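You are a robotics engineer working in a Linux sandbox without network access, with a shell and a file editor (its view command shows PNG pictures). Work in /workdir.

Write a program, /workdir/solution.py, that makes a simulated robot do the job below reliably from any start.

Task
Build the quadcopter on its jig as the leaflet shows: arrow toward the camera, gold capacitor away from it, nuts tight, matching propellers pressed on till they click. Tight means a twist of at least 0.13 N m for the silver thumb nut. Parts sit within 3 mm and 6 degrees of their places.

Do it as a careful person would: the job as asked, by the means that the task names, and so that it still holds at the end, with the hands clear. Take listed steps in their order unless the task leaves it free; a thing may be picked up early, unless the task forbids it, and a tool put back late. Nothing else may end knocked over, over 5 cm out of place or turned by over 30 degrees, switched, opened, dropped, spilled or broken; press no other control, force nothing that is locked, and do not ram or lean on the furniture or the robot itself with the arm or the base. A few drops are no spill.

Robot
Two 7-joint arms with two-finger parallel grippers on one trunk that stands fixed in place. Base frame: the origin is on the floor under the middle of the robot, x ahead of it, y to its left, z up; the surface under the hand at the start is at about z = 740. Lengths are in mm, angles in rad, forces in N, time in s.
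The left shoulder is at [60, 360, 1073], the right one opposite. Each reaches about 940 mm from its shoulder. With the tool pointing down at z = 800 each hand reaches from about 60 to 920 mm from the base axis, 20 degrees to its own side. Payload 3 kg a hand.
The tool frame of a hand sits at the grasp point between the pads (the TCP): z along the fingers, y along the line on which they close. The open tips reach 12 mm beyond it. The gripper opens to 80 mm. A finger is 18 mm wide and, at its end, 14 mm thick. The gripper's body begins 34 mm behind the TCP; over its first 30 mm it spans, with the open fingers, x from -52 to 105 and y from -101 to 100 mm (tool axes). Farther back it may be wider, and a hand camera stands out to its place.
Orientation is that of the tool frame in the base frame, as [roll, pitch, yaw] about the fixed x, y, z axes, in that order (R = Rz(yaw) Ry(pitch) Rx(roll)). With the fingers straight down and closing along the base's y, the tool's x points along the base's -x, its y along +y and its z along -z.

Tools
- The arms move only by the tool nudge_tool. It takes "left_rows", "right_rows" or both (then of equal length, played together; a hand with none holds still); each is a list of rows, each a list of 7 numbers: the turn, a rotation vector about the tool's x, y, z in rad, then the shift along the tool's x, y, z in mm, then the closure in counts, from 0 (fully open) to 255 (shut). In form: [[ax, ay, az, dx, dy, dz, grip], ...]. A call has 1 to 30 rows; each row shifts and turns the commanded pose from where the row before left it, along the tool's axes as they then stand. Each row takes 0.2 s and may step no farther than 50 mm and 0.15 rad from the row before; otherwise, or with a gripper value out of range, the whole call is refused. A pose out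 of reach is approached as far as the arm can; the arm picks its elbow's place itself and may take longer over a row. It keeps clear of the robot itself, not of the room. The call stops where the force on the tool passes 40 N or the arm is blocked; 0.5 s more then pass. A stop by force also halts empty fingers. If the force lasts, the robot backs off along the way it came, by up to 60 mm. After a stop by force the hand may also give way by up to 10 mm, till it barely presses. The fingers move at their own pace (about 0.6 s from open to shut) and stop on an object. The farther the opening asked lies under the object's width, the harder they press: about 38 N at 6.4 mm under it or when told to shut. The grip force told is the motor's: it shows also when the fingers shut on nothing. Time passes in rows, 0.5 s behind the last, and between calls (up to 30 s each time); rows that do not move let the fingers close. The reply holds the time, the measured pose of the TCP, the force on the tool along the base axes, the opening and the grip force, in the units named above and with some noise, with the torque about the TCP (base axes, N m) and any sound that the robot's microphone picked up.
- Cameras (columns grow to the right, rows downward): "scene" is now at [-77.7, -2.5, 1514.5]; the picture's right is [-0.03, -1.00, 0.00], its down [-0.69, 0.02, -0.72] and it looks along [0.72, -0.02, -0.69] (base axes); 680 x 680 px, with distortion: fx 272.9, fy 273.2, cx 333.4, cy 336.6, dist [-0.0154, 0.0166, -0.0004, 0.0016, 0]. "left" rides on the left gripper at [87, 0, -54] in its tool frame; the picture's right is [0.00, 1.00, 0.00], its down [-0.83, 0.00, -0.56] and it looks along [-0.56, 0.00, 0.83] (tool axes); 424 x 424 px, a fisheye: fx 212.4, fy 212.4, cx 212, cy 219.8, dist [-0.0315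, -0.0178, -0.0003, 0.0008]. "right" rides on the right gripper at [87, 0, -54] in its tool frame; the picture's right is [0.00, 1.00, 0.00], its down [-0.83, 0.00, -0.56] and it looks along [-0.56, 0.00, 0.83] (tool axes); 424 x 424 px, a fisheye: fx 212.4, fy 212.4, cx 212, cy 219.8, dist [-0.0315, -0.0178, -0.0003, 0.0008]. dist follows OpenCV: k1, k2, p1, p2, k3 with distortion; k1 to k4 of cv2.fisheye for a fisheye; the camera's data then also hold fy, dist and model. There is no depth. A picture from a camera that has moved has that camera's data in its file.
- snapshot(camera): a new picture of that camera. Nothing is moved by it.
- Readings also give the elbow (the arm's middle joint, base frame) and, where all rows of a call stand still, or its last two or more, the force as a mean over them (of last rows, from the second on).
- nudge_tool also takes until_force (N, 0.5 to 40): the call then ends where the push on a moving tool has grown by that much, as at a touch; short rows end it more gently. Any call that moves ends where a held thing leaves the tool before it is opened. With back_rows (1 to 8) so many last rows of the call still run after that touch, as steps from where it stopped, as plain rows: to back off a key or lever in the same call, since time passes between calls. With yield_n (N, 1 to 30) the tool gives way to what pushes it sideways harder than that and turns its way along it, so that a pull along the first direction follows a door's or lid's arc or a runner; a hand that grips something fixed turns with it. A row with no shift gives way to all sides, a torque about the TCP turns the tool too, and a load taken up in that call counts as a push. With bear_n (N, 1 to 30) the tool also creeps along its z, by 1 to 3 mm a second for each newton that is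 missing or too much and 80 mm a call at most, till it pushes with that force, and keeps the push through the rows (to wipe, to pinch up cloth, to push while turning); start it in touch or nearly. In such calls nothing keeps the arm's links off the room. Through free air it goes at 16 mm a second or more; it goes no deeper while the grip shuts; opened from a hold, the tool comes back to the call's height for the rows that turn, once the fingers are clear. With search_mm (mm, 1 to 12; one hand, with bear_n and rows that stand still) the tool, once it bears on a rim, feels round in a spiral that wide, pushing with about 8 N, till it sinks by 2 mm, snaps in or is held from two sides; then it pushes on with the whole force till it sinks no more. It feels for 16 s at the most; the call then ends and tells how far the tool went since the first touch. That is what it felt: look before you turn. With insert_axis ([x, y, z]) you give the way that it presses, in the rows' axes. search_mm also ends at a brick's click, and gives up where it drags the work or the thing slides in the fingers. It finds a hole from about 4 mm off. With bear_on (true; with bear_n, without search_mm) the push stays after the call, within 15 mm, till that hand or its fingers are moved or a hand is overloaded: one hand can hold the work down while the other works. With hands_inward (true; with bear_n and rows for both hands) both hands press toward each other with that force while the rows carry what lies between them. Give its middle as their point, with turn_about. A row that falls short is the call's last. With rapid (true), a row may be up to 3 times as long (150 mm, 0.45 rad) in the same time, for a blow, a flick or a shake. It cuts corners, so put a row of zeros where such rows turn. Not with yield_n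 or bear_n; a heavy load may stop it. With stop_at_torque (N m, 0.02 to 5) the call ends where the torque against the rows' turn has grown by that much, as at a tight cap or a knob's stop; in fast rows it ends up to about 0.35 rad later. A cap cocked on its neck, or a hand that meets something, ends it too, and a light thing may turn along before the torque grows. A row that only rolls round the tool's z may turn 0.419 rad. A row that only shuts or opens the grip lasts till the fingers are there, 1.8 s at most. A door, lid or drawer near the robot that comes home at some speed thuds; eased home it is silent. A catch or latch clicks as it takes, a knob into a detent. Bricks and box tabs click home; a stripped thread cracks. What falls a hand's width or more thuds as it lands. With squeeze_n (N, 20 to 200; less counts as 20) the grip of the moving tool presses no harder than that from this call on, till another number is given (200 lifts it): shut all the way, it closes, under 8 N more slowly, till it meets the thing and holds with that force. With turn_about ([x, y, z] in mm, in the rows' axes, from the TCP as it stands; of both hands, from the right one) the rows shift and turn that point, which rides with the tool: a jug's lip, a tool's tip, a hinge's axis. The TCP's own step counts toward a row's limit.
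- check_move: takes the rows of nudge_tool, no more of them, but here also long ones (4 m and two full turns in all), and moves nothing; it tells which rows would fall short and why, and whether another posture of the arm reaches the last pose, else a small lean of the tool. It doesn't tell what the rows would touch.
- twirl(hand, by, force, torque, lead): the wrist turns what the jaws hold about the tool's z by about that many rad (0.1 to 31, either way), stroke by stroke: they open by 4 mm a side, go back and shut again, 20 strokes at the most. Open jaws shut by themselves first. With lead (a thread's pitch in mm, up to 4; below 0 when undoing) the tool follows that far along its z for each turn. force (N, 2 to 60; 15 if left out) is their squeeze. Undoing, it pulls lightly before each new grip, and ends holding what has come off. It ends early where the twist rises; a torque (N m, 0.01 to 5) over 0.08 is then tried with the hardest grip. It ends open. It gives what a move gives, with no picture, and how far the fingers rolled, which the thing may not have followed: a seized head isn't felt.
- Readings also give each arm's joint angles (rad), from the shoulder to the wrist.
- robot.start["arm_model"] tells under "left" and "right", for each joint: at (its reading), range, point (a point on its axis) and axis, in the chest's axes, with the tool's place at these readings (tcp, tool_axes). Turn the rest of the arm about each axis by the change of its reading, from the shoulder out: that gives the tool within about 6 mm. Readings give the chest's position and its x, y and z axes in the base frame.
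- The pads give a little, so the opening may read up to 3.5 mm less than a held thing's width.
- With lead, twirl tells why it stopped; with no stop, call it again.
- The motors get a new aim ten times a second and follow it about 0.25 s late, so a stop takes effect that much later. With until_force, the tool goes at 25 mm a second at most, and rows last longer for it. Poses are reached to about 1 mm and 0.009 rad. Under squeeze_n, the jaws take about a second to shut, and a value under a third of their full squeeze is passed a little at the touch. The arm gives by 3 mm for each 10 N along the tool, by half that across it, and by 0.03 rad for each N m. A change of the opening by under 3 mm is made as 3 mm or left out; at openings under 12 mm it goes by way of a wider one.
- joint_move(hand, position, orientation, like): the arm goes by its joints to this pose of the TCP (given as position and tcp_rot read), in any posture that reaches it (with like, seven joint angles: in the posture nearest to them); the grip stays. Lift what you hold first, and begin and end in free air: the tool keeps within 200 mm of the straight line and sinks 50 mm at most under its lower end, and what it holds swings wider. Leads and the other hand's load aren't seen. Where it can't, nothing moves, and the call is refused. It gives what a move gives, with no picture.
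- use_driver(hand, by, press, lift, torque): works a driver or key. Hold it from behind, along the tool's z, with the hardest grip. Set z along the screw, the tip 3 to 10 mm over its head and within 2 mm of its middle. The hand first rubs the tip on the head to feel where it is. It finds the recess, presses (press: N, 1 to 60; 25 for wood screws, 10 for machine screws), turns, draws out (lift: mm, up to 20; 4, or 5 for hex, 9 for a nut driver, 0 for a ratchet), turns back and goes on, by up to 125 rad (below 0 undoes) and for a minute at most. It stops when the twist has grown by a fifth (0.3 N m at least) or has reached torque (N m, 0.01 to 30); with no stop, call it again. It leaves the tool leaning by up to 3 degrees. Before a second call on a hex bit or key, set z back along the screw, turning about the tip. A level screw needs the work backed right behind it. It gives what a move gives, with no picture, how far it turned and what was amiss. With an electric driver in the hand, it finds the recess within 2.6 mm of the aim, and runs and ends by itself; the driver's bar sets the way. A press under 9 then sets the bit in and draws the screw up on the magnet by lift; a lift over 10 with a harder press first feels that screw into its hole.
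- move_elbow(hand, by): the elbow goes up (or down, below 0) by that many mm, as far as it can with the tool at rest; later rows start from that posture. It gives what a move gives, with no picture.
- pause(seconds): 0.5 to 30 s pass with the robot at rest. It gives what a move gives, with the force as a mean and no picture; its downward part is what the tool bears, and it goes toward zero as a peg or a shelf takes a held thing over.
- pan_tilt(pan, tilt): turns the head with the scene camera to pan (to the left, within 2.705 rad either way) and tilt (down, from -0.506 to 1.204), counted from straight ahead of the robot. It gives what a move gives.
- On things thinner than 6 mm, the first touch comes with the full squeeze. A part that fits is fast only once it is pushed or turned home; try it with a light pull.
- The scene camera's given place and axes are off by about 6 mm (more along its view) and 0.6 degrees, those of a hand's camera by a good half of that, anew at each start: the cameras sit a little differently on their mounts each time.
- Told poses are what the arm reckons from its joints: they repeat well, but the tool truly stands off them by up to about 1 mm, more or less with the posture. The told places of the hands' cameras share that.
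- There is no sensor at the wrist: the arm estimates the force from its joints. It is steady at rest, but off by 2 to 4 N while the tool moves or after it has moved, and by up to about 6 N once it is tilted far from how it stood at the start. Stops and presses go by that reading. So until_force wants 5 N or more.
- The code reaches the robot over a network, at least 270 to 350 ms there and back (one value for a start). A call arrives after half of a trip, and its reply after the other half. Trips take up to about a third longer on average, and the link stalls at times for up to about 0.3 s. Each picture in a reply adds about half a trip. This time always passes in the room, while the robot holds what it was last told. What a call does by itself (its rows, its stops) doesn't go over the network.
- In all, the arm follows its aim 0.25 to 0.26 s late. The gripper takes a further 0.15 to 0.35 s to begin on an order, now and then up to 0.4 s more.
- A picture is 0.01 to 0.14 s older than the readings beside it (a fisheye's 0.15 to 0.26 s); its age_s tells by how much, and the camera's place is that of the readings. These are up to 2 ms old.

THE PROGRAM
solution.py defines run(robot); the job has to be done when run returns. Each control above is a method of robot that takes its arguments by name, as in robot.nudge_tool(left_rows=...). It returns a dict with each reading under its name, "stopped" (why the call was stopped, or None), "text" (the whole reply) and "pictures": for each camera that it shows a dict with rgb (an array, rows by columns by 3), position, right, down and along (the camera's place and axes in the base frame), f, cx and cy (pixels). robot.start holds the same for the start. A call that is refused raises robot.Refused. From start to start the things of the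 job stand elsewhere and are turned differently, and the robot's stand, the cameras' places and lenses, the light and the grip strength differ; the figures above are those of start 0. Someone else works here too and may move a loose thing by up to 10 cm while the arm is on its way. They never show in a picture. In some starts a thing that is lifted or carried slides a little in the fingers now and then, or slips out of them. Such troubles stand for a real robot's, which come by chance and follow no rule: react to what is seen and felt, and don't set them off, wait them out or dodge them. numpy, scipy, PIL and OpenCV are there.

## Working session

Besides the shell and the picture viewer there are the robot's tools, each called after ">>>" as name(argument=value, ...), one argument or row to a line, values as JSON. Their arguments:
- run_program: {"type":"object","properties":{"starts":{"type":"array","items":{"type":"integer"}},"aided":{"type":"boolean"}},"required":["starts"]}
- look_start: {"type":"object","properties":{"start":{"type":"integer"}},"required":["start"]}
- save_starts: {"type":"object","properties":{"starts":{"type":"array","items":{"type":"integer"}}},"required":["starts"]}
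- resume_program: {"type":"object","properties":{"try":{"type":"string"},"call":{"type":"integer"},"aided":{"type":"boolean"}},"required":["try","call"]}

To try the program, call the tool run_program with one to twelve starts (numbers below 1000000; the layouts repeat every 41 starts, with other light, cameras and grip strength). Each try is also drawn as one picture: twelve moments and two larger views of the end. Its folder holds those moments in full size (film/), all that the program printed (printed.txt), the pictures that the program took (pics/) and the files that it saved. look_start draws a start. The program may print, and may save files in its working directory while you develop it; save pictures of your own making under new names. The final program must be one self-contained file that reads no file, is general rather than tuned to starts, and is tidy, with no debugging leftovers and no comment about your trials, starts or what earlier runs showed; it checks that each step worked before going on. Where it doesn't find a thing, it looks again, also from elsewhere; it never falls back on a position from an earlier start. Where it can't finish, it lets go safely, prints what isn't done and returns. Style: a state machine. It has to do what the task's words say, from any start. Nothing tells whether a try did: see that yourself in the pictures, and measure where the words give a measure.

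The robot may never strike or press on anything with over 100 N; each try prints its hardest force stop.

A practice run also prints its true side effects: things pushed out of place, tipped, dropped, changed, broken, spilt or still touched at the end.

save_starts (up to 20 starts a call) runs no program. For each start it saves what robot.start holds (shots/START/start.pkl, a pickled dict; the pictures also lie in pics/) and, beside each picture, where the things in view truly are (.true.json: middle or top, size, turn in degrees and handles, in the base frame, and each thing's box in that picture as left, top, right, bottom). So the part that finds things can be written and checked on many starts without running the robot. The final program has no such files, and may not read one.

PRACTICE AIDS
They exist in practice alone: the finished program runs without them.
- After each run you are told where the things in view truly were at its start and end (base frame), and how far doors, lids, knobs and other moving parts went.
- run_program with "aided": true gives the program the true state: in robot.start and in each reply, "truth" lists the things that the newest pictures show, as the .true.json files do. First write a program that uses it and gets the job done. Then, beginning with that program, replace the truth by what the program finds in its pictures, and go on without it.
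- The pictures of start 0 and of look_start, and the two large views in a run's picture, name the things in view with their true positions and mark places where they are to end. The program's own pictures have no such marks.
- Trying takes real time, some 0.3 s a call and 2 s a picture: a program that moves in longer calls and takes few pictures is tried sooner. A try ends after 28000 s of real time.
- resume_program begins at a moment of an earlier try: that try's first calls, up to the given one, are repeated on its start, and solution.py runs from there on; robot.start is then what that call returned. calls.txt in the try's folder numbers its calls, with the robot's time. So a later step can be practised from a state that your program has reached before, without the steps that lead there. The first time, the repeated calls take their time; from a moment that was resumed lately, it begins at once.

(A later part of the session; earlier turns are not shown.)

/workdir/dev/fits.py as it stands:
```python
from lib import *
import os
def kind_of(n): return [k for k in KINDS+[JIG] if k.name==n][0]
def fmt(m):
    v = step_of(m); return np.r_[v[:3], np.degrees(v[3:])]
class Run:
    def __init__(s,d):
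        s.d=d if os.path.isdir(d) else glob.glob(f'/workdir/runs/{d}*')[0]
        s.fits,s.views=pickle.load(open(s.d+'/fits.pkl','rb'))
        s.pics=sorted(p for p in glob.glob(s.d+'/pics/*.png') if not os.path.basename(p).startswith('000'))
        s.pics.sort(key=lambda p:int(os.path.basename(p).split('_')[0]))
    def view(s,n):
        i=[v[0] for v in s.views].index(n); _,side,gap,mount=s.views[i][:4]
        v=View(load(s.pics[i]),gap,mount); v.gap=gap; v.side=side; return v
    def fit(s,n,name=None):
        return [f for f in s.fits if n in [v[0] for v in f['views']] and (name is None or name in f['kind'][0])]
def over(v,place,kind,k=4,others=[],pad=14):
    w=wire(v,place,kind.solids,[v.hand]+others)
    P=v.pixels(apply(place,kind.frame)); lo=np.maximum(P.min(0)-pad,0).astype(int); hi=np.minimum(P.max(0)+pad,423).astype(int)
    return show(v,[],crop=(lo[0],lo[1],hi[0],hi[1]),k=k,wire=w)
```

```bash
cd /workdir && head -c 29000 src/f_job.py
```

```text
# ---------------------------------------------------------------- the job

TABLE_GUESS = 740.0
HOVER = 5.0                     # of a part over the posts that take it
TOUCH, SIDE_PUSH, PRESS = 7.0, 18.0, 33.0       # N
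SNUG, FIRM = 0.2, 0.35          # N m
THREAD_PITCH = 0.8
# Where to try a part that doesn't go on at once, ahead of and beside where the pictures put its seat.
SHIFTS = [(0, 0), (-1.2, 0), (1.2, 0), (0, 1.1), (0, -1.1), (-2.2, 0), (2.2, 0)]
TRIES = 9
# Where to look over the table, for the left hand and mirrored for the right: x, y, heading, lean.
SURVEY = [(620, 70, 0, 0), (660, 250, 0, 0), (660, 440, 0, 0), (840, 410, 0, 0.35), (850, 190, 0, 0.35)]
WIDER_SURVEY = [(760, 170, -1.3, 0), (760, 380, -1.3, 0), (680, 560, 0, 0), (840, 550, 0, 0.35), (760, 380, 1.0, 0)]
# How to look at one place from all sides: heading, lean.
SIDES = [(0, 0.45), (0, 0), (1.2, 0), (-1.2, 0.25), (-1.9, 0), (-3.0, -0.1)]


class Job:
    """The state machine. Each state is a method that returns the next one."""

    def __init__(self, robot):
        self.robot = robot
        self.hands = [Hand(robot, "left"), Hand(robot, "right")]
        self.hand = self.hands[0]
        self.steps = leaflet()
        self.arms, self.nuts = ([step_ for step_ in self.steps if step_.kind in kinds]
                                for kinds in (ARMS.values(), [NUT]))
        self.table = TABLE_GUESS
        self.jig = self.ground = None
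        self.loose = []
        self.step = self.thing = self.move = None
        self.held = None        # the part's pose in the tool's frame
        self.seat = None        # where it is to go, as the hand that holds it sees it
        self.lost = None        # where a part was last, that is now unaccounted for
        self.mishaps = []
        self.slack = False      # the present nut is to be left loose for a while
        self.tries = self.misses = self.rounds = 0

    def run(self):
        state = self.find_jig
        while state:
            try:
                state = state()
            except Dropped:
                state = self.recover
            except self.robot.Refused as refusal:
                print(f"The robot refused a call: {refusal}")
                state = None
        self.finish()

    # -------- what is known of the table

    def fixed(self):
        return [thing for thing in [self.jig] + [step.part for step in self.steps] if thing]

    def scene(self, *without):
        return [thing.shape for thing in self.fixed() + self.loose if thing not in without]

    def surroundings(self, *without):
        points = [thing.frame for thing in self.fixed() + self.loose if thing not in without]
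        points += [self.ground.wood(), self.ground.leaflet(self.jig.place[0, 3] + 115)]
        return Surroundings(np.vstack(points), self.table, self.mishaps)

    def base(self):
        return self.step.base.part if self.step.base else self.jig

    def target(self):
        return self.base().place @ self.step.seat

    def is_missing(self, kind):
        needed = sum(step.kind is kind and not step.part for step in self.steps)
        return needed > sum(thing.kind is kind for thing in self.loose)

    def is_seated(self, thing):
        seat = thing.kind.like(self.target(), thing.place)
        off = thing.middle - apply(seat, thing.kind.middle)
        return (length(off[:2]) < 2.7 and -5 < off[2] < self.step.play
                and length(step_of(inv(seat) @ thing.place)[3:]) < np.radians(5.5))

    def find_seated(self, views, place):
        """Take in a part that the views show on the present seat, about this place; tells whether there is one."""
        kind = self.step.kind
        sideways = 2 if kind in ARMS.values() or self.step.base else 0.6
        place, agreed = refine(views, place, kind.solids, self.scene(), [0.6, sideways, 2, 0.01, 0.01, 0.02])
        thing = Thing(kind, righted(place, kind.middle))
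        if agreed < 0.35 or not self.is_seated(thing):
            return False
        self.loose.append(thing)
        for view in views:
            view.explain([thing.shape])
        return True

    def review(self, views):
        """Account for the known things in the views, and forget those that are gone from their places."""
        for view in views:
            view.explain([thing.shape for thing in self.fixed()])
        for thing in list(self.loose):
            score = likeness([view for view in views if view.shows(thing.middle, 300)], thing.kind, thing.place)
            if score is not None and score < 0.08:
                self.loose.remove(thing)
        for view in views:
            view.explain([thing.shape for thing in self.loose])

    def add_missing(self, views):
        """Take in the parts that are unaccounted for, and the lie of the table."""
        for kind in filter(self.is_missing, KINDS):
            self.loose += discover(views, kind, self.scene(), self.table, tumbled=self.tries and kind is self.step.kind)
        for view in views:
            self.ground.add(view)

    def rests(self, thing):
        """The stations on the bare table where a part can be set down, cheapest first."""
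        kind, surroundings = thing.kind, self.surroundings(thing)
        room = self.ground.bare(surroundings.points)
        spots = self.ground.points[::4, ::4][room[::4, ::4] > 25]
        costs = (4 + 100 / room[self.ground.cells(spots)]
                 + (length(spots - thing.middle) + length(spots - self.target()[:3, 3])) / 200)
        for number, yaw in itertools.product(np.argsort(costs), np.arange(0, kind.period or 0.1, np.pi / 4)):
            place = flat(*spots[number], yaw) @ pose(-kind.middle * (1, 1, 0))
            if room[self.ground.cells(apply(place, kind.frame))].min() > 14:
                yield Station(kind, place, surroundings, costs[number])

    # -------- moves that several states make

    def park(self, hand):
        goal = tool_pose((640, 590 * hand.sign, self.table + 250), 0)
        if length((hand.tool - goal)[:3, 3]) > 20 and hand.travel(goal, self.table + 150):
            hand.unwind()

    def travel(self, hand, goal):
        """Go there over all that lies on the table, with the other hand out of the way."""
        self.park(self.hands[hand is self.hands[0]])
        top = max([self.table + BOLT_TOP] + [thing.frame[:, 2].max() for thing in self.fixed() + self.loose])
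        bulk = [solid.corners for solid in hand_hull(SHUT, round(hand.opening))]
        if hand.load:
            bulk.append(apply(self.held, self.thing.kind.frame))
        lowest = min((np.vstack(bulk) @ tool[2, :3]).min() for tool in (hand.aim, goal))
        return hand.travel(goal, top - lowest + (13 if hand.load else 40), pace=25 if hand.load else 40)

    def is_free(self, hand, tool, surroundings):
        return hand.spare_reach(tool) > 3 and surroundings.clearance(tool, SHUT, round(hand.opening)) > 8

    def tour(self, hand, tools):
        """The views from these poses."""
        hand.opening, views = OPEN, []
        for tool in tools:
            if self.ground is None or self.is_free(hand, tool, self.surroundings()):
                self.travel(hand, tool)
                views.append(hand.look())
        return views

    def overlook(self, hand, vantages):
        return self.tour(hand, [looking_at((x, y * hand.sign, self.table), heading * hand.sign, lean, 255)
                                for x, y, heading, lean in vantages])

    def circle(self, hand, point, distance, sides=SIDES):
        middle = (*point[:2], self.table + FRAME_TOP)
        return self.tour(hand, [looking_at(middle, heading * hand.sign, lean, distance) for heading, lean in sides])

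    def take_hold(self):
        """Lower the open fingers over the part and shut them; tells whether they are round it."""
        hand, pick = self.hand, self.move.pick
        hand.move(raised(pick, 40))
        if hand.move(raised(pick, 14), pace=5, until_force=TOUCH) and hand.move(pick, pace=2, until_force=TOUCH):
            hand.settle(pick)
        if length((hand.tool - pick)[:3, 3]) < 3.5:
            hand.set_fingers(SHUT)
        return abs(hand.gap - self.move.grip.width + 1) < 3

    def back_off(self):
        """Open the fingers a little, and lift the hand straight up."""
        self.hand.set_fingers(self.move.grip.opening)
        self.hand.move(raised(self.hand.aim, 42), pace=14)

    def holding(self, place):
        """The tool's pose that has the held part at this place."""
        return self.thing.kind.like(place, self.move.put @ self.held) @ inv(self.held)

    def above_seat(self):
        return (self.hand.tool @ self.held)[2, 3] - self.seat[2, 3]

    def retry(self, why, state=None):
        """Count a mishap, and go on with the given state or take the step up again from its start."""
        print(f"{self.step.name}: {why}")
        self.tries += 1
        return state or self.take_stock

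    # -------- getting to know the place

    def find_jig(self):
        for vantage in [(750, 30, 0, 0.1)] + SURVEY + WIDER_SURVEY:
            for hand in self.hands:
                found = discover(self.overlook(hand, [vantage]), JIG, [], self.table)
                if found:
                    self.jig = Thing(JIG, flat(*found[0].place[:2, 3], self.table, yaw_of(found[0].place)))
                    return self.calibrate
        print("The jig is nowhere to be seen.")
        return None

    def calibrate(self):
        places = []
        for hand in self.hands:
            views = self.circle(hand, self.jig.place[:3, 3], 165)
            result = calibrate(views, self.jig.place)
            result = result or calibrate(views + self.circle(hand, self.jig.place[:3, 3], 200), self.jig.place)
            if not result:
                print(f"The {hand.side} camera doesn't make out the jig.")
                return None
            hand.mount, self.jig.place = result
            places.append(self.jig.place)
        self.jig.place = places[0] @ step(step_of(inv(places[0]) @ places[1]) / 2)
        self.table = self.jig.place[2, 3]
        return self.survey

    def survey(self):
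        views = [view for hand in self.hands[::-1] for view in self.overlook(hand, SURVEY)]
        self.ground = Ground(self.table)
        self.review(views)
        self.add_missing(views)
        return self.next_step

    # -------- finding a part

    def next_step(self):
        if self.step in self.nuts and all(nut.part for nut in self.nuts):
            return self.straighten_arm if self.slack else self.true_up
        self.step = next((step_ for step_ in self.steps if not step_.part), None)
        self.tries, self.lost, self.mishaps = 0, None, []
        return self.step and self.take_stock

    def take_stock(self):
        return self.search if self.is_missing(self.step.kind) else self.choose_part

    def search(self):
        """Look from more and more places until all parts of the wanted kind are accounted for."""
        hands = sorted(self.hands, key=lambda hand: hand is not self.hand)
        rounds = [(self.circle, hand, self.lost, 190) for hand in hands if self.lost is not None]
        rounds += [(self.overlook, hand, vantages) for vantages in (SURVEY, WIDER_SURVEY) for hand in hands]
        rounds += [(self.circle, hand, self.jig.place[:3, 3] + (0, 70 * hand.sign, 0), 190) for hand in hands]
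        for look, *where in rounds:
            views = look(*where)
            self.review(views)
            near = [view for view in views if view.shows(self.target()[:3, 3], 260)]
            if near and not any(self.is_seated(thing) for thing in self.loose if thing.kind is self.step.kind):
                self.find_seated(near, raised(self.target(), self.step.play - 2.5))
            self.add_missing(views)
            if not self.is_missing(self.step.kind):
                break
        return self.choose_part

    def choose_part(self):
        """Settle which part goes on next and how, unless one sits on the seat already."""
        step_, target = self.step, self.target()
        things = sorted((thing for thing in self.loose if thing.kind is step_.kind),
                        key=lambda thing: length((thing.place - target)[:2, 3]))
        seated = things and self.is_seated(things[0])
        if seated and step_.fast:
            step_.part = things[0]
            self.loose.remove(step_.part)
            return self.next_step
        if self.tries >= TRIES:
            return None
        choices = [(hand, grip) for grip in grips(step_.kind) for hand in self.hands]
        for self.thing in things[:1] if seated else things:
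            surroundings = self.surroundings(self.thing)
            source, seat = (Station(step_.kind, place, surroundings) for place in (self.thing.place, target))
            if seated:
                # A nut is turned about the hand's axis, so only the upright grip will do.
                self.move = link(source, source, choices[:2] if step_.kind is NUT else choices, 90)
            else:
                self.move = plan(choices, source, seat, self.rests(self.thing), tilt_of(self.thing.place) < 0.02)
            if self.move:
                self.hand = self.move.hand
                return self.measure_part
        self.loose = [thing for thing in self.loose if thing not in things]
        self.tries += 2
        return self.retry("there is no way to take the part where it lies" if things else "the part isn't to be seen")

    def measure_part(self):
        """Look at the part from two sides, the second time from right over the grip."""
        hand, thing, kind, move = self.hand, self.thing, self.thing.kind, self.move
        hand.opening = move.grip.opening
        above, surroundings = raised(move.pick, 45), self.surroundings()
        level = flat(0, 0, 0, heading_of(above))
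        aside = [pose(apply(level, shift)) @ above for shift in
                 ((70, 0, 20), (50, 0, 45), (0, 60, 15), (0, -60, 15), (-15, 60, 40), (-15, -60, 40), (-50, 0, 20))]
        aside = next((tool for tool in aside if self.is_free(hand, tool, surroundings)), raised(above, 60))
        self.travel(hand, aside)
        views = [hand.look()]
        hand.move(pose((*above[:2, 3], aside[2, 3]), above[:3, :3]), above)
        views.append(hand.look())
        self.loose.remove(thing)
        self.review(views)
        sway = kind.sway * (tilt_of(thing.place) > 0.02)
        place, agreed = pinpoint(views, kind, [thing.place], self.scene(), self.table, sway)
        if agreed < AGREED or (likeness(views[-1:], kind, place) or 1) < 0.08:
            self.lost, state = thing.middle, self.retry("the part isn't where it was seen")
            self.add_missing(views)
            return state
        place = raised(place, max(self.table - 0.3 - apply(place, kind.frame)[:, 2].min(), 0))
        pick = kind.like(place, thing.place) @ inv(thing.place) @ move.pick
        change, move.pick, thing.place = step_of(inv(move.pick) @ pick), pick, place
        self.loose.append(thing)
        for view in views:
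            view.explain([thing.shape])
        self.add_missing(views)
        if np.abs(change / ([5] * 3 + [0.1] * 3)).max() > 1 or not self.is_clear(pick):
            return self.retry("the part lies differently than it seemed")
        return self.grasp

    def is_clear(self, pick):
        grip = self.move.grip
        return self.surroundings(self.thing).clearance(pick, grip.width, grip.opening) > -1.5

    # -------- moving a part

    def grasp(self):
        hand, thing, grip, pick = self.hand, self.thing, self.move.grip, self.move.pick
        if not self.take_hold():
            self.mishaps.append(pick)
            self.back_off()
            return self.retry("the fingers didn't get round the part as they should")
        self.held = inv(hand.tool) @ thing.kind.like(thing.place, pick @ inv(grip.tool))
        self.held[1, 3] = inv(grip.tool)[1, 3]
        hand.load, self.misses = grip.width, 0
        self.loose.remove(thing)
        if self.is_seated(thing):
            self.seat = self.target()
            return self.press_home if self.step.base else self.slacken if self.slack else self.tighten
        hand.move(raised(hand.aim, 12), pace=4)
        return self.set_down if self.move.aside else self.carry

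    def recover(self):
        """Get the empty hand clear of where the part fell."""
        self.lost = self.hand.tool[:3, 3]
        self.back_off()
        return self.retry("the part slipped out of the fingers")

    def set_aside(self):
        """Find a rest for the part in the fingers."""
        self.thing.place = self.hand.tool @ self.held
        stances = (rest.stance(self.hand, self.move.grip) for rest in self.rests(self.thing))
        self.move.put = next(filter(None, stances), (0, self.move.pick))[1]
        return self.set_down

    def set_down(self):
        hand, put = self.hand, self.move.put
        self.travel(hand, raised(put, 16))
        if not hand.move(raised(put, 1), pace=1.5, until_force=TOUCH):
            hand.move(raised(hand.aim, 1.5))
        self.thing.place = put @ inv(self.move.grip.tool)
        self.loose.append(self.thing)
        self.back_off()
        self.tries += 0.5
        return self.take_stock

    def carry(self):
        if self.travel(self.hand, raised(self.holding(self.target()), self.step.post + HOVER)):
            return self.align
        self.mishaps.append(self.move.put)
        return self.retry("the hand didn't get over the seat", self.set_aside)

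    # -------- fitting a part

    def check_hold(self, view):
        """Bring the part's pose in the fingers up to date; tells whether it is still held squarely."""
        solids, place, pads = self.thing.kind.solids, view.tool @ self.held, view.tool @ pose((0, 0, 6))
        fits = [refine([view], place, solids, [], [0.3, 0.5, 0.3, 0.01, 0.01, 0.02], pads, (5, 3, 2))]
        for slide in (0, 3, 6):
            slid, agreed = refine([view], raised(place, -slide), solids, [], [1, 0.5, 2, 0.01, 0.06, 0.02], pads)
            fits.append((slid, agreed - 0.12))
        place, agreed = max(fits, key=lambda fit: fit[1])
        if agreed > 0.3:
            self.held = inv(view.tool) @ place
        return agreed > 0.3 and length(step_of(self.held @ self.move.grip.tool)[3:]) < 0.14

    def align(self):
        """Put the part right over its posts, by pictures that show both."""
        hand, base, views = self.hand, self.base(), []
        start, spreads = hand.aim, [0.4] * 3 + [0.001] * 3
        if self.step.base:
            # The blades hide the motor, and its arm has some play on the bolt.
            spreads = [0.6, 2, 0.4, 0.001, 0.001, 0.02]
            for side in (22, -22):
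                hand.move(raised(start @ pose((0, side, 0)), 6), pace=20)
                views.append(hand.look())
            hand.move(start, pace=20)
        views.append(hand.look())
        if not self.check_hold(views[-1]):
            return self.retry("the part has slid in the fingers", self.set_aside)
        for view in views:
            view.hand = view.tool, view.hand[1] + [solid.moved(self.held) for solid in self.thing.kind.solids]
        place, agreed = refine(views, base.place, base.kind.solids, self.scene(base), spreads)
        if self.step.base and agreed > AGREED:
            base.place = place
        self.seat = (place if agreed > AGREED else base.place) @ self.step.seat
        hover = raised(self.holding(self.seat), self.step.post + HOVER)
        hand.move(hover)
        hand.settle(hover)
        return self.insert

    def sinks(self):
        """Lower the part again and again, so that a chamfer can lead it; tells whether it gets down to its seat."""
        stalls = 0
        while stalls < 2 and self.above_seat() > self.step.play:
            height = self.above_seat()
            self.hand.move(raised(self.hand.aim, -height - 2), pace=1.5, until_force=TOUCH)
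            stalls += height - self.above_seat() < 0.5
        return stalls < 2

    def insert(self):
        """Lower the part onto its posts; where it lands on their tops, try it a little to each side."""
        hand, step_, start = self.hand, self.step, self.hand.aim
        for ahead, aside in SHIFTS:
            shifted = pose(apply(flat(0, 0, 0, heading_of(start)), (ahead, aside, 0))) @ start
            hand.settle(shifted)
            if self.sinks():
                return self.press_home if step_.base else self.let_go
            hand.move(raised(hand.aim, start[2, 3] - hand.aim[2, 3]), pace=3)
        self.misses += 1
        return self.retry("the part doesn't go down on its posts", self.align if self.misses < 2 else self.set_aside)

    def press_home(self):
        """Press the propeller down harder and harder till it clicks, giving way to what pushes sideways."""
        hand = self.hand
        hand.heard = ""
        for _ in range(16):
            free = hand.move(pose((*0.08 * hand.force[:2], -2.5)) @ hand.aim, pace=1)
            if "snap" in hand.heard or hand.force[2] > PRESS or not free:
                break
        hand.stay(2)
        for _ in range(5):
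            if hand.force[2] > TOUCH:
                hand.move(raised(hand.aim, 0.45 * hand.force[2]), pace=2)
        self.step.fast = "snap" in hand.heard
        return self.let_go if self.step.fast else self.retry("the propeller didn't click", self.let_go)

    def tighten(self):
        """Turn the nut till it has resisted twice in a row, then give it a last stroke with the hardest grip."""
        hand, total, stops = self.hand, 0, 0
        while total < 70 and stops < 2:
            rolled, resisted = hand.twirl(by=5 if stops else 31, force=30, torque=SNUG, lead=THREAD_PITCH)
            total += max(rolled, 3)
            stops = (stops * (rolled < 1) + 1) * resisted
        if stops < 2:
            return self.retry("the nut doesn't get tight", self.let_go)
        hand.twirl(by=1.2, force=60, torque=FIRM)
        self.step.fast, self.step.play = True, 2.5
        return self.let_go

    def slacken(self):
        self.hand.twirl(by=-1.5, force=60, lead=-THREAD_PITCH)
        self.step.fast = True
        return self.let_go

    def let_go(self):
        self.thing.place = raised(self.seat, np.clip(self.above_seat(), 0, self.step.play - 2.5))
        self.back_off()
        return self.inspect

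    def inspect(self):
        """See where the part has ended."""
        if self.find_seated([self.hand.look()], self.thing.place):
            return self.choose_part
        self.lost = self.thing.middle
        return self.retry("the part doesn't seem to sit on its seat")

    # -------- setting the motor arms straight

    def motor_offsets(self):
        """How far the motors stand aside: of their places on the frame, and of their places on the jig."""
        views = self.circle(self.hand, self.jig.place[:3, 3], 200, SIDES[:3])
        for arm in self.arms:
            place, agreed = refine(views, arm.part.place, arm.kind.solids, self.scene(arm.part),
                                   [0.6, 3, 0.4, 0.001, 0.001, 0.03])
            arm.part.place = place if agreed > AGREED else arm.part.place
        frame, _ = refine(views, self.jig.place, FRAME, self.scene(self.jig) + [(self.jig.place, STAND)],
                          [0.5, 0.5, 0.5, 0.001, 0.001, 0.02])
        return np.array([[(inv(base @ arm.seat) @ arm.part.place)[1, 3] for arm in self.arms]
                         for base in (frame, self.jig.place)])

    def push_motor(self, arm, offset):
        """Take a motor arm by its motor, and push it across by as much as it is off."""
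        station = Station(MOTOR, arm.place, self.surroundings(arm))
        move = link(station, station, [(hand, grip) for grip in grips(MOTOR) for hand in self.hands], 90)
        if not move:
            return
        self.move, self.hand, hand = move, move.hand, move.hand
        hand.opening = move.grip.opening
        if self.travel(hand, raised(move.pick, 40)) and self.take_hold():
            start, at_rest, way = hand.tool, hand.force, -np.sign(offset) * arm.place[:3, 1]
            for _ in range(16):
                hand.move(pose(1.5 * way) @ hand.aim)
                push = (at_rest - hand.force) @ way
                if push > SIDE_PUSH or (hand.tool - start)[:3, 3] @ way - 0.06 * push > abs(offset) - 0.3:
                    break
            hand.move(pose(-0.3 * max(push - 3, 0) * way) @ hand.aim)
        self.back_off()

    def rework(self, nut):
        """Take a nut up again: to slacken it, or to tighten it after that."""
        self.loose.append(nut.part)
        self.step, self.slack, self.tries = nut, not self.slack, 0
        nut.part, nut.fast = None, False
        return self.choose_part

    def true_up(self):
        """Turning the nuts shakes the motor arms on their bolts: slacken the nut of any that has ended crooked."""
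        offsets = np.abs(self.motor_offsets()[0])
        self.rounds += 1
        return self.rework(self.nuts[offsets.argmax()]) if offsets.max() > 2 and self.rounds <= 5 else self.centre_frame

    def straighten_arm(self):
        corner = self.nuts.index(self.step)
        for _ in range(5):
            offset = self.motor_offsets()[0, corner]
            if abs(offset) < 0.9:
                break
            self.push_motor(self.arms[corner].part, offset)
        return self.rework(self.step)

    def centre_frame(self):
        """The nuts also leave the frame turned as far as the jig lets it."""
        for _ in range(3):
            offsets = self.motor_offsets()[1]
            askew = (offsets.max() + offsets.min()) / 2
            if abs(askew) < 0.8:
                break
            self.push_motor(self.arms[-1].part, askew)
        self.step = None
        return self.next_step

    def finish(self):
        hand = self.hand
        if hand.load:
            hand.load = 0
            hand.move(raised(hand.aim, self.table - hand.aim[2, 3]), pace=4, until_force=TOUCH)
            self.back_off()
        for hand in self.hands:
            self.park(hand)
        undone = [step.name for step in self.steps if not step.part or (self.slack and step is self.step)]
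        print("Not done: " + ", ".join(undone) if undone else "The quadcopter is built.")


def run(robot):
    Job(robot).run()
```

```bash
cd /workdir && cat dev/mk.sh dev/lg.sh dev/st.py; ls runs | tail -20; ls runs/028_start79 runs/028_start79/states | head -60; ls dev
```

```text
#!/bin/bash
# usage: mk.sh 'python code that updates CFG'
cd /workdir
cat src/*.py > solution.py
if [ "$1" != "final" ]; then python3 - "$1" <<'P'
import sys
open('/workdir/solution.py','a').write(open('/workdir/dev/hooks.py').read().replace('#CFG#',sys.argv[1]))
P
fi
python3 -m py_compile solution.py && rm -rf __pycache__
#!/bin/bash
# usage: lg.sh run from to [maxlines]
awk -v a=$2 -v b=$3 'match($0,/^\[[0-9]+\]/){n=substr($0,2,RLENGTH-2)+0} n>=a&&n<=b' /workdir/runs/$1/log.txt | grep -vE "^\[[0-9]+\] (take_stock|next_step)" | sed -E -e "s/'hand': //; s/ M\[[^]]*\]//; s/nudge_tool //; s/'until_force'/uf/; s/ \([0-9]+s cpu [0-9]+\)//; s/, 'stopped in row.*//; s/stopped in row ([0-9]+) \((left|right) hand\): the force on the tool/r\1/; s/ t[0-9.]+ / /; s/ +/ /g; s/, 'insert_axis[^}]*//" | cut -c1-${W:-170} | head -${4:-60}
from fits import *
src=open('/workdir/dev/hooks.py').read()
exec(src[src.index('class Up('):src.index('def save(')])
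def state(path):
    u=Up(open(path,'rb')); u.robot=None; return u.load()[0]
def states(d,name='choose_part'):
    return sorted(glob.glob(glob.glob(f'/workdir/runs/{d}*')[0]+f'/states/*_{name}.pkl'),key=lambda p:int(os.path.basename(p).split('_')[0]))
def gmap(job,extra=()):
    g=job.ground; im=np.dstack([g.shares['wood'],g.shares['paper'],g.shares['table']]); im=cv2.resize((im*200).astype(np.uint8),None,fx=2,fy=2,interpolation=0)
    for pts,col in [(job.obstacles()[::3],(255,255,255))]+list(extra):
        c=((pts[:,:2]-g.points[0,0,:2])/2.5+1).astype(int); ok=(c>=0).all(1)&(c<im.shape[:2]).all(1); c=c[ok&(pts[:,2]>752)] if col==(255,255,255) else c[ok]; im[c[:,0],c[:,1]]=col
    return im[::-1,::-1]
023_start53
024_start53
025_start53
026_start53
027_start57
027_start62
027_start65
027_start72
027_start75
027_start79
027_start80
027_start82
028_start62
028_start79
028_start83
028_start84
028_start85
028_start86
028_start87
028_start88
runs/028_start79:
calls.txt
film
film.png
fits.pkl
log.txt
pics
printed.txt
solution.py
states

runs/028_start79/states:
0_find_jig.pkl
103_choose_part.pkl
103_measure_part.pkl
109_choose_part.pkl
109_measure_part.pkl
127_choose_part.pkl
127_measure_part.pkl
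141_align.pkl
144_insert.pkl
148_inspect.pkl
149_choose_part.pkl
149_measure_part.pkl
164_choose_part.pkl
164_measure_part.pkl
178_recover.pkl
180_search.pkl
199_choose_part.pkl
199_measure_part.pkl
218_choose_part.pkl
218_measure_part.pkl
239_align.pkl
242_insert.pkl
246_inspect.pkl
247_choose_part.pkl
247_measure_part.pkl
266_align.pkl
268_insert.pkl
272_inspect.pkl
273_choose_part.pkl
273_search.pkl
350_choose_part.pkl
350_search.pkl
39_survey.pkl
3_calibrate.pkl
454_choose_part.pkl
454_search.pkl
467_choose_part.pkl
67_choose_part.pkl
67_measure_part.pkl
67_next_step.pkl
80_recover.pkl
82_search.pkl
94_choose_part.pkl
94_measure_part.pkl
ba0.py
base.py
cam.py
drops.py
e1.py
e2.py
e3.py
e4.py
e5.py
ed.py
fit0.pkl
fit0.py
fit1.py
fit2.pkl
fit2.py
fits.py
he1L.npy
hf.pkl
hooks.py
lg.sh
lib.py
mk.sh
old
shapes0.py
shapes1.py
st.py
t_arms.py
t_drop.py
t_find.py
t_flip.py
t_looks.py
t_plan.py
t_refit.py
t_seat.py
t_spot.py
```

```bash
cd /workdir && cat runs/028_start79/log.txt | cut -c1-200 | tail -60
```

```text
   refine ['orange motor arm'] [393, 395] d [-1.46  1.56 -3.67  4.16  4.59  1.8 ] at [ 659.71  647.21  816.11 -154.47] tilt 56 agreed 0.19
   refine ['orange motor arm'] [393, 395] d [ 0.13  2.46  0.24  0.19 -0.27  2.17] at [660.23 648.78 817.95   7.17] tilt 56 agreed 0.00
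   refine ['orange motor arm'] [393, 395] d [ 1.51 -0.88  2.16  5.32 -1.16 -3.55] at [ 677.35  630.72  824.29 -133.12] tilt 64 agreed 0.11
   refine ['orange motor arm'] [393, 395] d [-0.17  0.37 -0.2   0.07  0.38  0.31] at [677.05 630.97 824.52  23.8 ] tilt 64 agreed 0.06
   refine ['orange motor arm'] [393, 395] d [-1.14  2.14 -2.03  0.8   2.81  1.2 ] at [ 656.15  638.69  814.6  -153.52] tilt 46 agreed 0.12
   refine ['orange motor arm'] [393, 395] d [  1.78  -8.76   8.66  -0.87  -7.63 -10.45] at [662.78 628.16 814.72   1.57] tilt 41 agreed 0.10
   refine ['orange motor arm'] [393, 395] d [-0.11  1.63  2.6  -0.41 -0.7   1.38] at [739.74 626.99 815.87 -66.71] tilt 40 agreed 0.09
   refine ['orange motor arm'] [393, 395] d [-0.92 -2.93 -1.21 -2.82  1.68 -2.05] at [742.97 626.54 815.37 103.75] tilt 42 agreed 0.03
   refine ['orange motor arm'] [393, 395] d [ 0.23 -2.37  2.5  -5.27 -2.08 -1.32] at [705.14 623.36 833.03 -22.13] tilt 101 agreed 0.08
   refine ['orange motor arm'] [393, 395] d [-1.48  0.44  0.49  0.76 -0.82 -0.21] at [704.63 622.06 833.84 101.01] tilt 100 agreed 0.04
   refine ['orange motor arm'] [393, 395] d [ 0.79 -0.83  2.26 -0.   -2.76 -3.39] at [709.68 624.34 834.08 -15.06] tilt 92 agreed 0.08
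   refine ['orange motor arm'] [393, 395] d [ 0.61  0.31  3.43  3.24 -3.89  0.84] at [706.44 623.29 833.27 119.77] tilt 87 agreed 0.03
   refine ['orange motor arm'] [393, 395] d [-1.04  3.13 -2.76  2.46  2.59  2.19] at [663.32 637.6  829.08 -95.43] tilt 107 agreed 0.03
   refine ['orange motor arm'] [393, 395] d [-0.13 -1.76 -0.    0.44 -0.01 -0.89] at [662.51 636.58 827.9   17.82] tilt 108 agreed 0.02
   refine ['orange motor arm'] [416, 421, 423, 425, 430, 432] d [ 0.02  1.54  0.29 -0.01  0.05 -0.02] at [660.62  87.38 762.59 134.98] tilt 0 agreed 0.03
   refine ['orange motor arm'] [438, 440] d [-0.06  1.85 -1.29  0.02 -0.1  -0.29] at [660.46  87.11 761.01 134.72] tilt 0 agreed 0.10
   refine ['orange motor arm'] [438, 440, 443, 446, 449, 454] d [ 1.63  0.54 -0.93  0.   -0.    1.55] at [ 684.34 -133.81  746.08  -93.97] tilt 0 agreed 0.18
   refine ['orange motor arm'] [438, 440, 443, 446, 449, 454] d [-1.79 -0.96  0.99 -0.   -0.    0.68] at [ 685.17 -135.66  747.08   86.72] tilt 0 agreed 0.05
   refine ['orange motor arm'] [438, 440, 443, 446, 449, 454] d [ 0.85  2.32  0.75 -0.87 -0.59  1.24] at [ 691.7  -135.33  749.69  -86.33] tilt 36 agreed 0.23
   refine ['orange motor arm'] [438, 440, 443, 446, 449, 454] d [-0.57 -1.05 -0.07 -4.59  5.12  3.4 ] at [ 692.62 -135.9   750.21   87.96] tilt 40 agreed 0.12
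   refine ['orange motor arm'] [438, 440, 443, 446, 449, 454] d [  0.53  -8.54   3.43 -41.7   -2.15  -6.39] at [ 680.53 -134.2   765.29  -45.97] tilt 140 agreed 0.71
   refine ['orange motor arm'] [438, 440, 443, 446, 449, 454] d [-0.02  0.24 -0.01  0.78  0.09 -0.05] at [ 680.71 -134.22  765.45   28.8 ] tilt 141 agreed 0.37
   refine ['orange motor arm'] [438, 440, 443, 446, 449, 454] d [  0.18  -2.07   0.31 -13.2   -1.57   0.78] at [ 693.28 -135.75  749.93  -83.3 ] tilt 45 agreed 0.23
   refine ['orange motor arm'] [438, 440, 443, 446, 449, 454] d [-0.6   0.18  0.18  2.15  4.94  0.16] at [ 693.04 -136.35  749.93   85.08] tilt 43 agreed 0.11
   refine ['orange motor arm'] [438, 440, 443, 446, 449, 454] d [ 1.49 -2.63 -2.52 -3.71  1.14 -0.47] at [ 696.03 -136.08  747.8   -79.11] tilt 60 agreed 0.22
   refine ['orange motor arm'] [438, 440, 443, 446, 449, 454] d [-0.49 -0.05  1.74  7.68  4.5  -1.43] at [ 694.57 -136.65  748.69   81.36] tilt 53 agreed 0.12
   refine ['orange motor arm'] [438, 440, 443, 446, 449, 454] d [ 0.96  4.89 -1.04 -1.47  2.17  4.22] at [ 696.07 -134.97  765.3   -46.21] tilt 113 agreed 0.23
   refine ['orange motor arm'] [438, 440, 443, 446, 449, 454] d [ 0.25 -2.89 -0.48 -8.78  0.91  1.01] at [ 695.33 -134.24  768.05   61.26] tilt 122 agreed 0.10
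   refine ['orange motor arm'] [438, 440, 443, 446, 449, 454] d [-0.52  0.57  0.65 -1.82 -0.38  1.11] at [ 680.62 -134.25  765.32  -45.35] tilt 140 agreed 0.71
   refine ['orange motor arm'] [438, 440, 443, 446, 449, 454] d [-0.01  0.15 -0.03  0.25  0.41 -0.83] at [ 680.71 -134.26  765.44   28.74] tilt 141 agreed 0.36
    orange motor arm [ 680.53 -134.2   765.29  -45.97] tilt 140
[454] choose_part near left motor arm (567s cpu 100)
   PRINT near left motor arm: there is no way to take the part where it lies
[454] take_stock near left motor arm (567s cpu 100)
[454] search near left motor arm (567s cpu 100)
   refine ['orange motor arm'] [459] d [-0.02 -0.26  0.22  0.    0.03  0.24] at [661.92  88.63 762.53 135.25] tilt 0 agreed 0.03
   refine ['orange motor arm'] [463] d [ 3.38  3.29  0.61  5.85 -2.19  1.47] at [587.93 594.5  806.05 167.38] tilt 21 agreed 0.40
   refine ['orange motor arm'] [463] d [-1.17  0.66  1.06 -0.09 -0.4   0.66] at [586.81 595.65 806.67  -9.21] tilt 21 agreed 0.12
   refine ['orange motor arm'] [463] d [-0.94  9.05  3.71  5.04 -1.06  4.3 ] at [638.46 650.54 752.95 150.58] tilt 66 agreed 0.34
   refine ['orange motor arm'] [463] d [-0.21 -5.65  1.19 -3.15 -0.   -2.14] at [638.02 647.1  748.32  -2.73] tilt 62 agreed 0.13
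   refine ['orange motor arm'] [463] d [-0.    4.63  1.77  3.71 -1.66  2.34] at [ 602.9   591.59  816.21 -141.13] tilt 70 agreed 0.38
   refine ['orange motor arm'] [463] d [ 2.29  1.01  5.75 -0.45 -4.9   1.2 ] at [608.34 589.01 817.94   7.18] tilt 67 agreed 0.11
   refine ['orange motor arm'] [463] d [ 1.78  2.07  5.13  1.98 -4.5   1.57] at [597.41 584.45 828.89 -84.  ] tilt 112 agreed 0.09
   refine ['orange motor arm'] [463] d [ 0.43 -6.1   4.49 -1.52 -3.97 -4.84] at [599.35 580.46 822.73  23.43] tilt 108 agreed 0.16
   refine ['orange motor arm'] [463] d [ 0.96  6.53  2.31 -0.96 -3.9   6.96] at [682.25 581.62 821.62 -65.02] tilt 82 agreed 0.56
   refine ['orange motor arm'] [463] d [-0.64  1.    4.31 -4.9  -4.19  3.21] at [684.78 584.84 823.41  86.31] tilt 75 agreed 0.11
   refine ['orange motor arm'] [463] d [ 1.75 -0.67  0.9  -9.93 -1.79  2.08] at [673.05 588.88 812.61 -55.12] tilt 65 agreed 0.34
   refine ['orange motor arm'] [463] d [-0.01 -0.57  0.13 -0.51 -0.26 -0.46] at [673.52 589.02 812.28 102.64] tilt 65 agreed 0.11
   refine ['orange motor arm'] [463] d [ 1.65 -1.52  4.11  1.35 -3.76  0.18] at [588.76 583.   829.61 -61.52] tilt 122 agreed 0.32
   refine ['orange motor arm'] [463] d [ 0.1  -0.94  0.35 -4.7  -0.11  0.54] at [588.77 583.9  830.07  40.07] tilt 126 agreed 0.12
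   refine ['orange motor arm'] [463] d [ 0.31 -1.59  2.01 -0.66 -1.81 -1.34] at [632.09 576.49 830.35 -31.92] tilt 111 agreed 0.09
   refine ['orange motor arm'] [463] d [ 1.39  1.72  5.9   5.96 -5.49 -0.09] at [627.39 576.56 826.15  87.68] tilt 103 agreed 0.21
   refine ['orange motor arm'] [463] d [ 0.11 -3.27  2.97 -2.   -2.18  0.01] at [631.99 577.7  825.66 -30.81] tilt 95 agreed 0.19
   refine ['orange motor arm'] [463] d [ 0.9   0.51  2.71  1.32 -2.28 -0.74] at [629.37 577.79 824.43 101.47] tilt 93 agreed 0.09
   refine ['orange motor arm'] [463] d [-1.44 -9.76  6.   -6.   -4.73 -4.98] at [611.67 632.76 771.01 -17.48] tilt 169 agreed 0.55
   refine ['orange motor arm'] [463] d [ 0.56  1.09 -0.25  1.37  0.42  0.09] at [612.23 631.64 771.04  -0.35] tilt 167 agreed 0.05
    orange motor arm [682.25 581.62 821.62 -65.02] tilt 82
[467] choose_part near left motor arm (580s cpu 102)
[467] finish
   PRINT Not done: near left motor arm, speed controller, flight controller, far left sleeve, far right sleeve, near right sleeve, near left sleeve, top plate, far left nut, far right nut, near right 
```

```bash
cd /workdir && grep -v refine runs/028_start79/log.txt | grep -vE "nudge_tool|snapshot" | cut -c1-170 | head -90; cat dev/hooks.py
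```

```text
[0] find_jig  (0s cpu 0)
[3] calibrate  (4s cpu 1)
   mount [ 0.74 -2.82 -1.75 -0.21  0.25  0.39]
   mount [ 0.91  1.76  6.25 -0.21 -0.08  0.07]
   jig [749.98   0.22 740.3    0.     0.     0.01]
[39] survey  (41s cpu 4)
    green motor arm [719.6  260.85 761.     4.12] tilt 0
    green motor arm [715.24 320.7  761.02   4.16] tilt 0
    orange motor arm [723.87 200.95 761.25   4.02] tilt 0
    orange motor arm [711.03 380.5  761.02   4.2 ] tilt 0
    green propeller [820.02 128.44 738.59 -31.01] tilt 0
    green propeller [846.61 436.38 738.41 -26.83] tilt 0
    orange propeller [862.5  368.52 738.91  -0.17] tilt 0
    orange propeller [912.44 277.3  738.56  -0.58] tilt 0
    top plate [ 816.13 -376.86  757.13   -1.42] tilt 0
    speed controller [ 769.89 -250.73  757.32   -1.25] tilt 0
    flight controller [ 858.93 -252.96  757.67   -0.92] tilt 0
    red sleeve [ 685.67 -413.47  746.85  135.36] tilt 0
    red sleeve [ 687.03 -353.36  747.1    69.72] tilt 0
    red sleeve [ 688.6  -293.35  747.3    72.76] tilt 0
    red sleeve [ 690.33 -233.41  747.48   74.57] tilt 0
    thumb nut [ 624.69 -231.49  747.32  -73.29] tilt 0
    thumb nut [ 623.13 -291.46  747.02  139.24] tilt 0
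    thumb nut [ 621.6  -351.42  746.9   -12.41] tilt 0
    thumb nut [ 620.23 -411.64  746.55  159.06] tilt 0
[67] next_step  (146s cpu 28)
[67] take_stock far left motor arm (146s cpu 28)
[67] choose_part far left motor arm (146s cpu 28)
   plan left grip [ 43.66   0.   -15.01   0.   -12.     0.  ] open 13 cost 8.6  twist 15 spare 210
[67] measure_part far left motor arm (147s cpu 29)
[71] grasp far left motor arm (156s cpu 29)
   held [ 0.16 -0.04  0.22  0.07 -0.08 -0.1 ] gap 13.9
[79] carry far left motor arm (161s cpu 29)
   INDUCED DROP at row 5 of 17 [698.78 193.51 840.17]
   DROPPED far left motor arm carry [706.4 172.3 840.2]
[80] recover far left motor arm (162s cpu 29)
   PRINT far left motor arm: the part slipped out of the fingers
[82] take_stock far left motor arm (163s cpu 29)
[82] search far left motor arm (163s cpu 29)
    green motor arm [715.24 320.7  761.02   4.16] tilt 0
    green motor arm [726.11 241.63 774.82  19.49] tilt 90
[94] choose_part far left motor arm (189s cpu 41)
   plan left grip [ -0.    -4.7  -22.5  -28.19  28.19  86.76] open 13 cost 47.3 ASIDE [841.23 182.12 762.8 ] twist -74 spare 178
[94] measure_part far left motor arm (189s cpu 42)
[98] grasp far left motor arm (198s cpu 42)
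   PRINT far left motor arm: the fingers didn't get round the part as they should
[103] take_stock far left motor arm (202s cpu 42)
[103] choose_part far left motor arm (202s cpu 42)
   plan left grip [ -0.    -4.12 -22.42 -24.29 -24.29 -87.6 ] open 13 cost 52.6 ASIDE [841.64 182.53 762.72] twist 103 spare 181
[103] measure_part far left motor arm (202s cpu 43)
   PRINT far left motor arm: the part lies differently than it seemed
[109] take_stock far left motor arm (208s cpu 43)
[109] choose_part far left motor arm (208s cpu 43)
   plan left grip [ -0.    -2.87 -21.93 -16.48 -16.48 -88.9 ] open 13 cost 51.8 ASIDE [842.53 183.42 762.23] twist 103 spare 182
[109] measure_part far left motor arm (209s cpu 44)
[113] grasp far left motor arm (212s cpu 44)
   held [-5.4  -0.43  5.13 -1.05 22.89  0.39] gap 26.7
[121] set_down far left motor arm (217s cpu 44)
[127] take_stock far left motor arm (225s cpu 44)
[127] choose_part far left motor arm (225s cpu 44)
   plan left grip [ 43.66   0.   -15.01   0.   -12.     0.  ] open 13 cost 9.1  twist -38 spare 61
[127] measure_part far left motor arm (225s cpu 45)
[134] grasp far left motor arm (231s cpu 45)
   held [-0.08  0.14 -0.3   0.12 -0.14  0.14] gap 13.9
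[140] carry far left motor arm (235s cpu 45)
[141] align far left motor arm (239s cpu 45)
   part vs seat [-0.39 -0.26 54.71 -0.05 -0.13  0.25] held [ 0.55  0.09  0.59  0.15 -0.14  0.14]
[144] insert far left motor arm (242s cpu 46)
   part vs seat [ 0.47  0.72  0.61 -0.05 -0.13  0.25] held [ 0.55  0.09  0.59  0.15 -0.14  0.14]
[146] let_go far left motor arm (247s cpu 46)
[148] inspect far left motor arm (249s cpu 46)
[149] choose_part far left motor arm (249s cpu 46)
[149] next_step far left motor arm (249s cpu 46)
[149] take_stock far right motor arm (249s cpu 46)
[149] choose_part far right motor arm (249s cpu 46)
   plan left grip [  48.    -0.   -13.4   -0.    -0.  -180. ] open 13 cost 19.4 ASIDE [590.    60.87 753.7 ] twist -161 spare 162
[149] measure_part far right motor arm (256s cpu 52)
[155] grasp far right motor arm (265s cpu 52)
   held [-0.15 -0.02 -0.35  0.21 -0.    0.08] gap 13.9
[160] set_down far right motor arm (269s cpu 52)
[164] take_stock far right motor arm (275s cpu 52)
[164] choose_part far right motor arm (275s cpu 52)
   plan right grip [ 43.66   0.   -15.01   0.   -12.     0.  ] open 13 cost 9.1  twist -57 spare 139
[164] measure_part far right motor arm (276s cpu 53)
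[172] grasp far right motor arm (284s cpu 53)
   held [-0.45 -0.26 -0.33 -0.15 -0.03 -0.28] gap 13.9
[177] carry far right motor arm (288s cpu 53)
   INDUCED DROP at row 16 of 29 [692.35 -40.07 839.51]
   DROPPED far right motor arm carry [699.3 -48.3 839.8]
[178] recover far right motor arm (290s cpu 53)


# ======== development hooks
import pickle, time, os, sys, builtins
np.set_printoptions(precision=2, suppress=True, linewidth=200)
CFG = dict(stop=None, resume=None, skip=[], only=None)
#CFG#
_LOG = open('log.txt', 'w')
def dbg(*a):
    builtins.print(*a, file=_LOG, flush=True)
def print(*a):
    dbg('   PRINT', *a); builtins.print(*a)
def fmt(m):
    v = step_of(m); return np.r_[v[:3], np.degrees(v[3:])]
class Spy:
    def __init__(s, robot):
        s.r = robot; s.start = robot.start; s.n = CFG.get('call0', 0); s.truth = robot.start.get('truth'); s.pics = []
    def __getattr__(s, name):
        f = getattr(s.r, name)
        if not callable(f) or isinstance(f, type): return f
        def call(**k):
            r = f(**k); s.n += 1
            if 'truth' in r: s.truth = r['truth']
            if name == 'snapshot':
                s.last = (s.n, r['pictures'][k['camera']])
                return r
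            side = k.get('hand') or ('left' if 'left_rows' in k else 'right')
            extra = {a: b for a, b in r.items() if a not in ('text', 'pictures', 'truth', 'clock', 'chest position', 'chest axes', 'head pan, tilt', 'arm_model') and not a.startswith(('left_', 'right_')) and 'joints allow' not in a and b is not None}
            opts = {a: b for a, b in k.items() if not a.endswith('_rows')}
            extra.pop('stops so far', None)
            q = r.get(side + '_joint angles')
            if q and (abs(q[2]) > 1.1 or q[1] < 0) and s.n > 3: extra['q'] = q
            if opts or extra or CFG.get('verbose') or _NOW[0] in ('press_home',) or _PUSH[0]:
                dbg(f'   #{s.n} t{r.get("clock")} {name} {opts} -> p{r.get(side+"_position")} F{r.get(side+"_force")} M{r.get(side+"_moment")} g{r.get(side+"_finger_gap")}/{r.get(side+"_gripper_force")}', {a: str(b)[:(60 if 'as much as was asked' in str(b) else 400)] for a, b in extra.items()})
            return r
        return call
_refine = refine
def refine(views, place, solids, others, spreads, axes=None, reaches=(6, 4, 2.5, 2)):
    out, agreed = _refine(views, place, solids, others, spreads, axes, reaches)
    name = [k.name for k in KINDS + [JIG] if k.solids is solids] or ['frame']
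    dbg('   refine', name, [getattr(v, 'n', 0) for v in views], 'd', fmt(inv(place) @ out), 'at', fmt(out)[[0, 1, 2, 5]], f'tilt {np.degrees(tilt_of(out)):.0f} agreed {agreed:.2f}')
    _FITS.append(dict(views=[(getattr(v, 'n', 0), v.camera, v.tool, getattr(v, 'gap', 80)) for v in views], place=place, out=out, kind=name, spreads=spreads, agreed=agreed, axes=axes,
                      others=[(p, [k.name for k in KINDS + [JIG] if k.solids is s]) for p, s in others]))
    return out, agreed
_FITS = []; _NOW = ['']
_look = Hand.look
def look(self):
    v = _look(self); v.n = self.robot.last[0]; v.gap = self.gap
    _VIEWS.append((v.n, self.side, self.gap, self.mount, self.robot.truth))
    return v
_VIEWS = []
Hand.look = look
_RNG = np.random.default_rng(CFG.get('seed', int(time.time() * 1e3) % 100000 + os.getpid()))
_DROP = dict(arm=False, done=set())
_play = Hand._play
def play(self, poses, **options):
    if _DROP['arm'] and len(poses) > 4:
        _DROP['arm'] = False
        k = int(_RNG.integers(2, min(len(poses), 25)))
        chain = [self.aim] + poses[:k + 3]
        rows = [[*map(float, np.roll(step_of(inv(a) @ b), 3)), 255 if i < k else 60] for i, (a, b) in enumerate(zip(chain, chain[1:]))]
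        rows += [[0] * 6 + [60]] * 2
        self.aim = chain[-1]
        self._read(self.robot.nudge_tool(**{f'{self.side}_rows': rows}))
        self.opening = self.gap
        dbg(f'   INDUCED DROP at row {k} of {len(poses)}', poses[min(k + 1, len(poses) - 1)][:3, 3])
        raise Dropped
    return _play(self, poses, **options)
Hand._play = play
_twirl = Hand.twirl
def twirl(self, **options):
    if CFG.get('notwirl'):
        self.set_fingers(30); return 0.1, True
    def nuts():
        self.look(); return [(t['centre'][2], t['yaw']) for t in self.robot.truth or [] if 'nut' in t['name'] and length(np.subtract(t['centre'], self.tool[:3, 3])) < 25]
    before = nuts() if self.load and self.robot.truth else ''
    out = _twirl(self, **options)
    if self.robot.truth: dbg('   NUT', before, out, nuts())
    return out
Hand.twirl = twirl
_offsets = Job.motor_offsets
def motor_offsets(self):
    out = _offsets(self)
    dbg('   OFFSETS frame', out[0], 'jig', out[1], 'slack', self.slack, 'round', self.rounds)
    if self.robot.truth: dbg('   TRUTH', [(t['name'][:6], t['centre'][:2], t['yaw']) for t in self.robot.truth if 'arm' in t['name'] or 'plate' in t['name']])
    return out
Job.motor_offsets = motor_offsets
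_PUSH = [False]; _push = Job.push_motor
def push_motor(self, arm, offset):
    dbg('   PUSH', fmt(arm.place)[:2], round(offset, 2)); _PUSH[0] = CFG.get('pushlog'); _push(self, arm, offset); _PUSH[0] = False
Job.push_motor = push_motor
class Pk(pickle.Pickler):
    def persistent_id(s, o):
        if isinstance(o, Kind): return ('kind', o.name)
        if isinstance(o, Spy): return ('robot',)
        if isinstance(o, type) and o.__name__ in ('Job', 'Hand', 'Thing', 'Step', 'Ground', 'Move', 'Grip', 'View', 'Solid', 'Hold'): return ('class', o.__name__)
class Up(pickle.Unpickler):
    def persistent_load(s, i):
        if i[0] == 'kind': return [k for k in KINDS + [JIG] if k.name == i[1]][0]
        if i[0] == 'robot': return s.robot
        return globals()[i[1]]
def save(job, state, path):
    with open(path, 'wb') as f: Pk(f).dump((job, state))
def run(robot):
    spy = Spy(robot); t0 = time.time()
    if CFG['resume']:
        u = Up(open(CFG['resume'], 'rb')); u.robot = spy; job, name = u.load(); state = getattr(job, name)
        exec(CFG.get('patch', ''))
    else:
        job = Job(spy); state = job.find_jig
    os.makedirs('states', exist_ok=True)
    try:
        while state:
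            name = _NOW[0] = state.__name__
            dbg(f'[{spy.n}] {name} {job.step.name if job.step else ""} ({time.time()-t0:.0f}s cpu {time.process_time():.0f})')
            if name in ('align', 'insert', 'tighten', 'press_home', 'choose_part', 'search', 'recover', 'inspect', 'survey', 'measure_part', 'true_up', 'straighten_arm') or not job.step: save(job, name, f'states/{spy.n}_{name}.pkl')
            if CFG['stop'] and eval(CFG['stop']): return
            if name == 'carry' and CFG.get('drop') and job.step.name not in _DROP['done']:
                _DROP['done'].add(job.step.name); _DROP['arm'] = bool(eval(CFG['drop']))
            try:
                state = state()
            except Dropped:
                dbg('   DROPPED', job.step.name, name, job.hand.tool[:3, 3]); state = job.recover
            except robot.Refused as e:
                print('REFUSED', e); state = None
            if name == 'calibrate':
                for h in job.hands: dbg('   mount', fmt(inv(MOUNT) @ h.mount))
                dbg('   jig', fmt(job.jig.place))
            if name in ('survey', 'search'):
                for t in job.loose:
                    if name == 'survey' or t.kind is job.step.kind: dbg('   ', t.kind.name, fmt(t.place)[[0, 1, 2, 5]], f'tilt {np.degrees(tilt_of(t.place)):.0f}')
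                if CFG['only'] and name == 'survey': job.steps = [s for s in job.steps if any(o in s.name for o in CFG['only'])]
            if name == 'choose_part' and state and state.__name__ == 'measure_part':
                m = job.move; dbg('   plan', m.hand.side, 'grip', fmt(inv(tool_pose((0,0,0),0)) @ m.grip.tool), f'open {m.grip.opening - m.grip.width:.0f} cost {m.cost:.1f}', f'ASIDE {m.put[:3,3]}' if m.aside else '', f'twist {np.degrees(m.hand.twist(m.pick)):.0f} spare {m.hand.spare_reach(m.pick):.0f}')
            if name == 'grasp' and job.hand.load: dbg('   held', fmt(job.held @ job.move.grip.tool), 'gap', job.hand.gap)
            if name in ('align', 'insert', 'press_home') and job.hand.load and job.held is not None and job.seat is not None: dbg('   part vs seat', fmt(inv(job.thing.kind.like(job.seat, job.hand.tool @ job.held)) @ job.hand.tool @ job.held), 'held', fmt(job.held @ job.move.grip.tool))
        dbg(f'[{spy.n}] finish')
        job.finish()
    finally:
        pickle.dump((_FITS, _VIEWS), open('fits.pkl', 'wb'))
```

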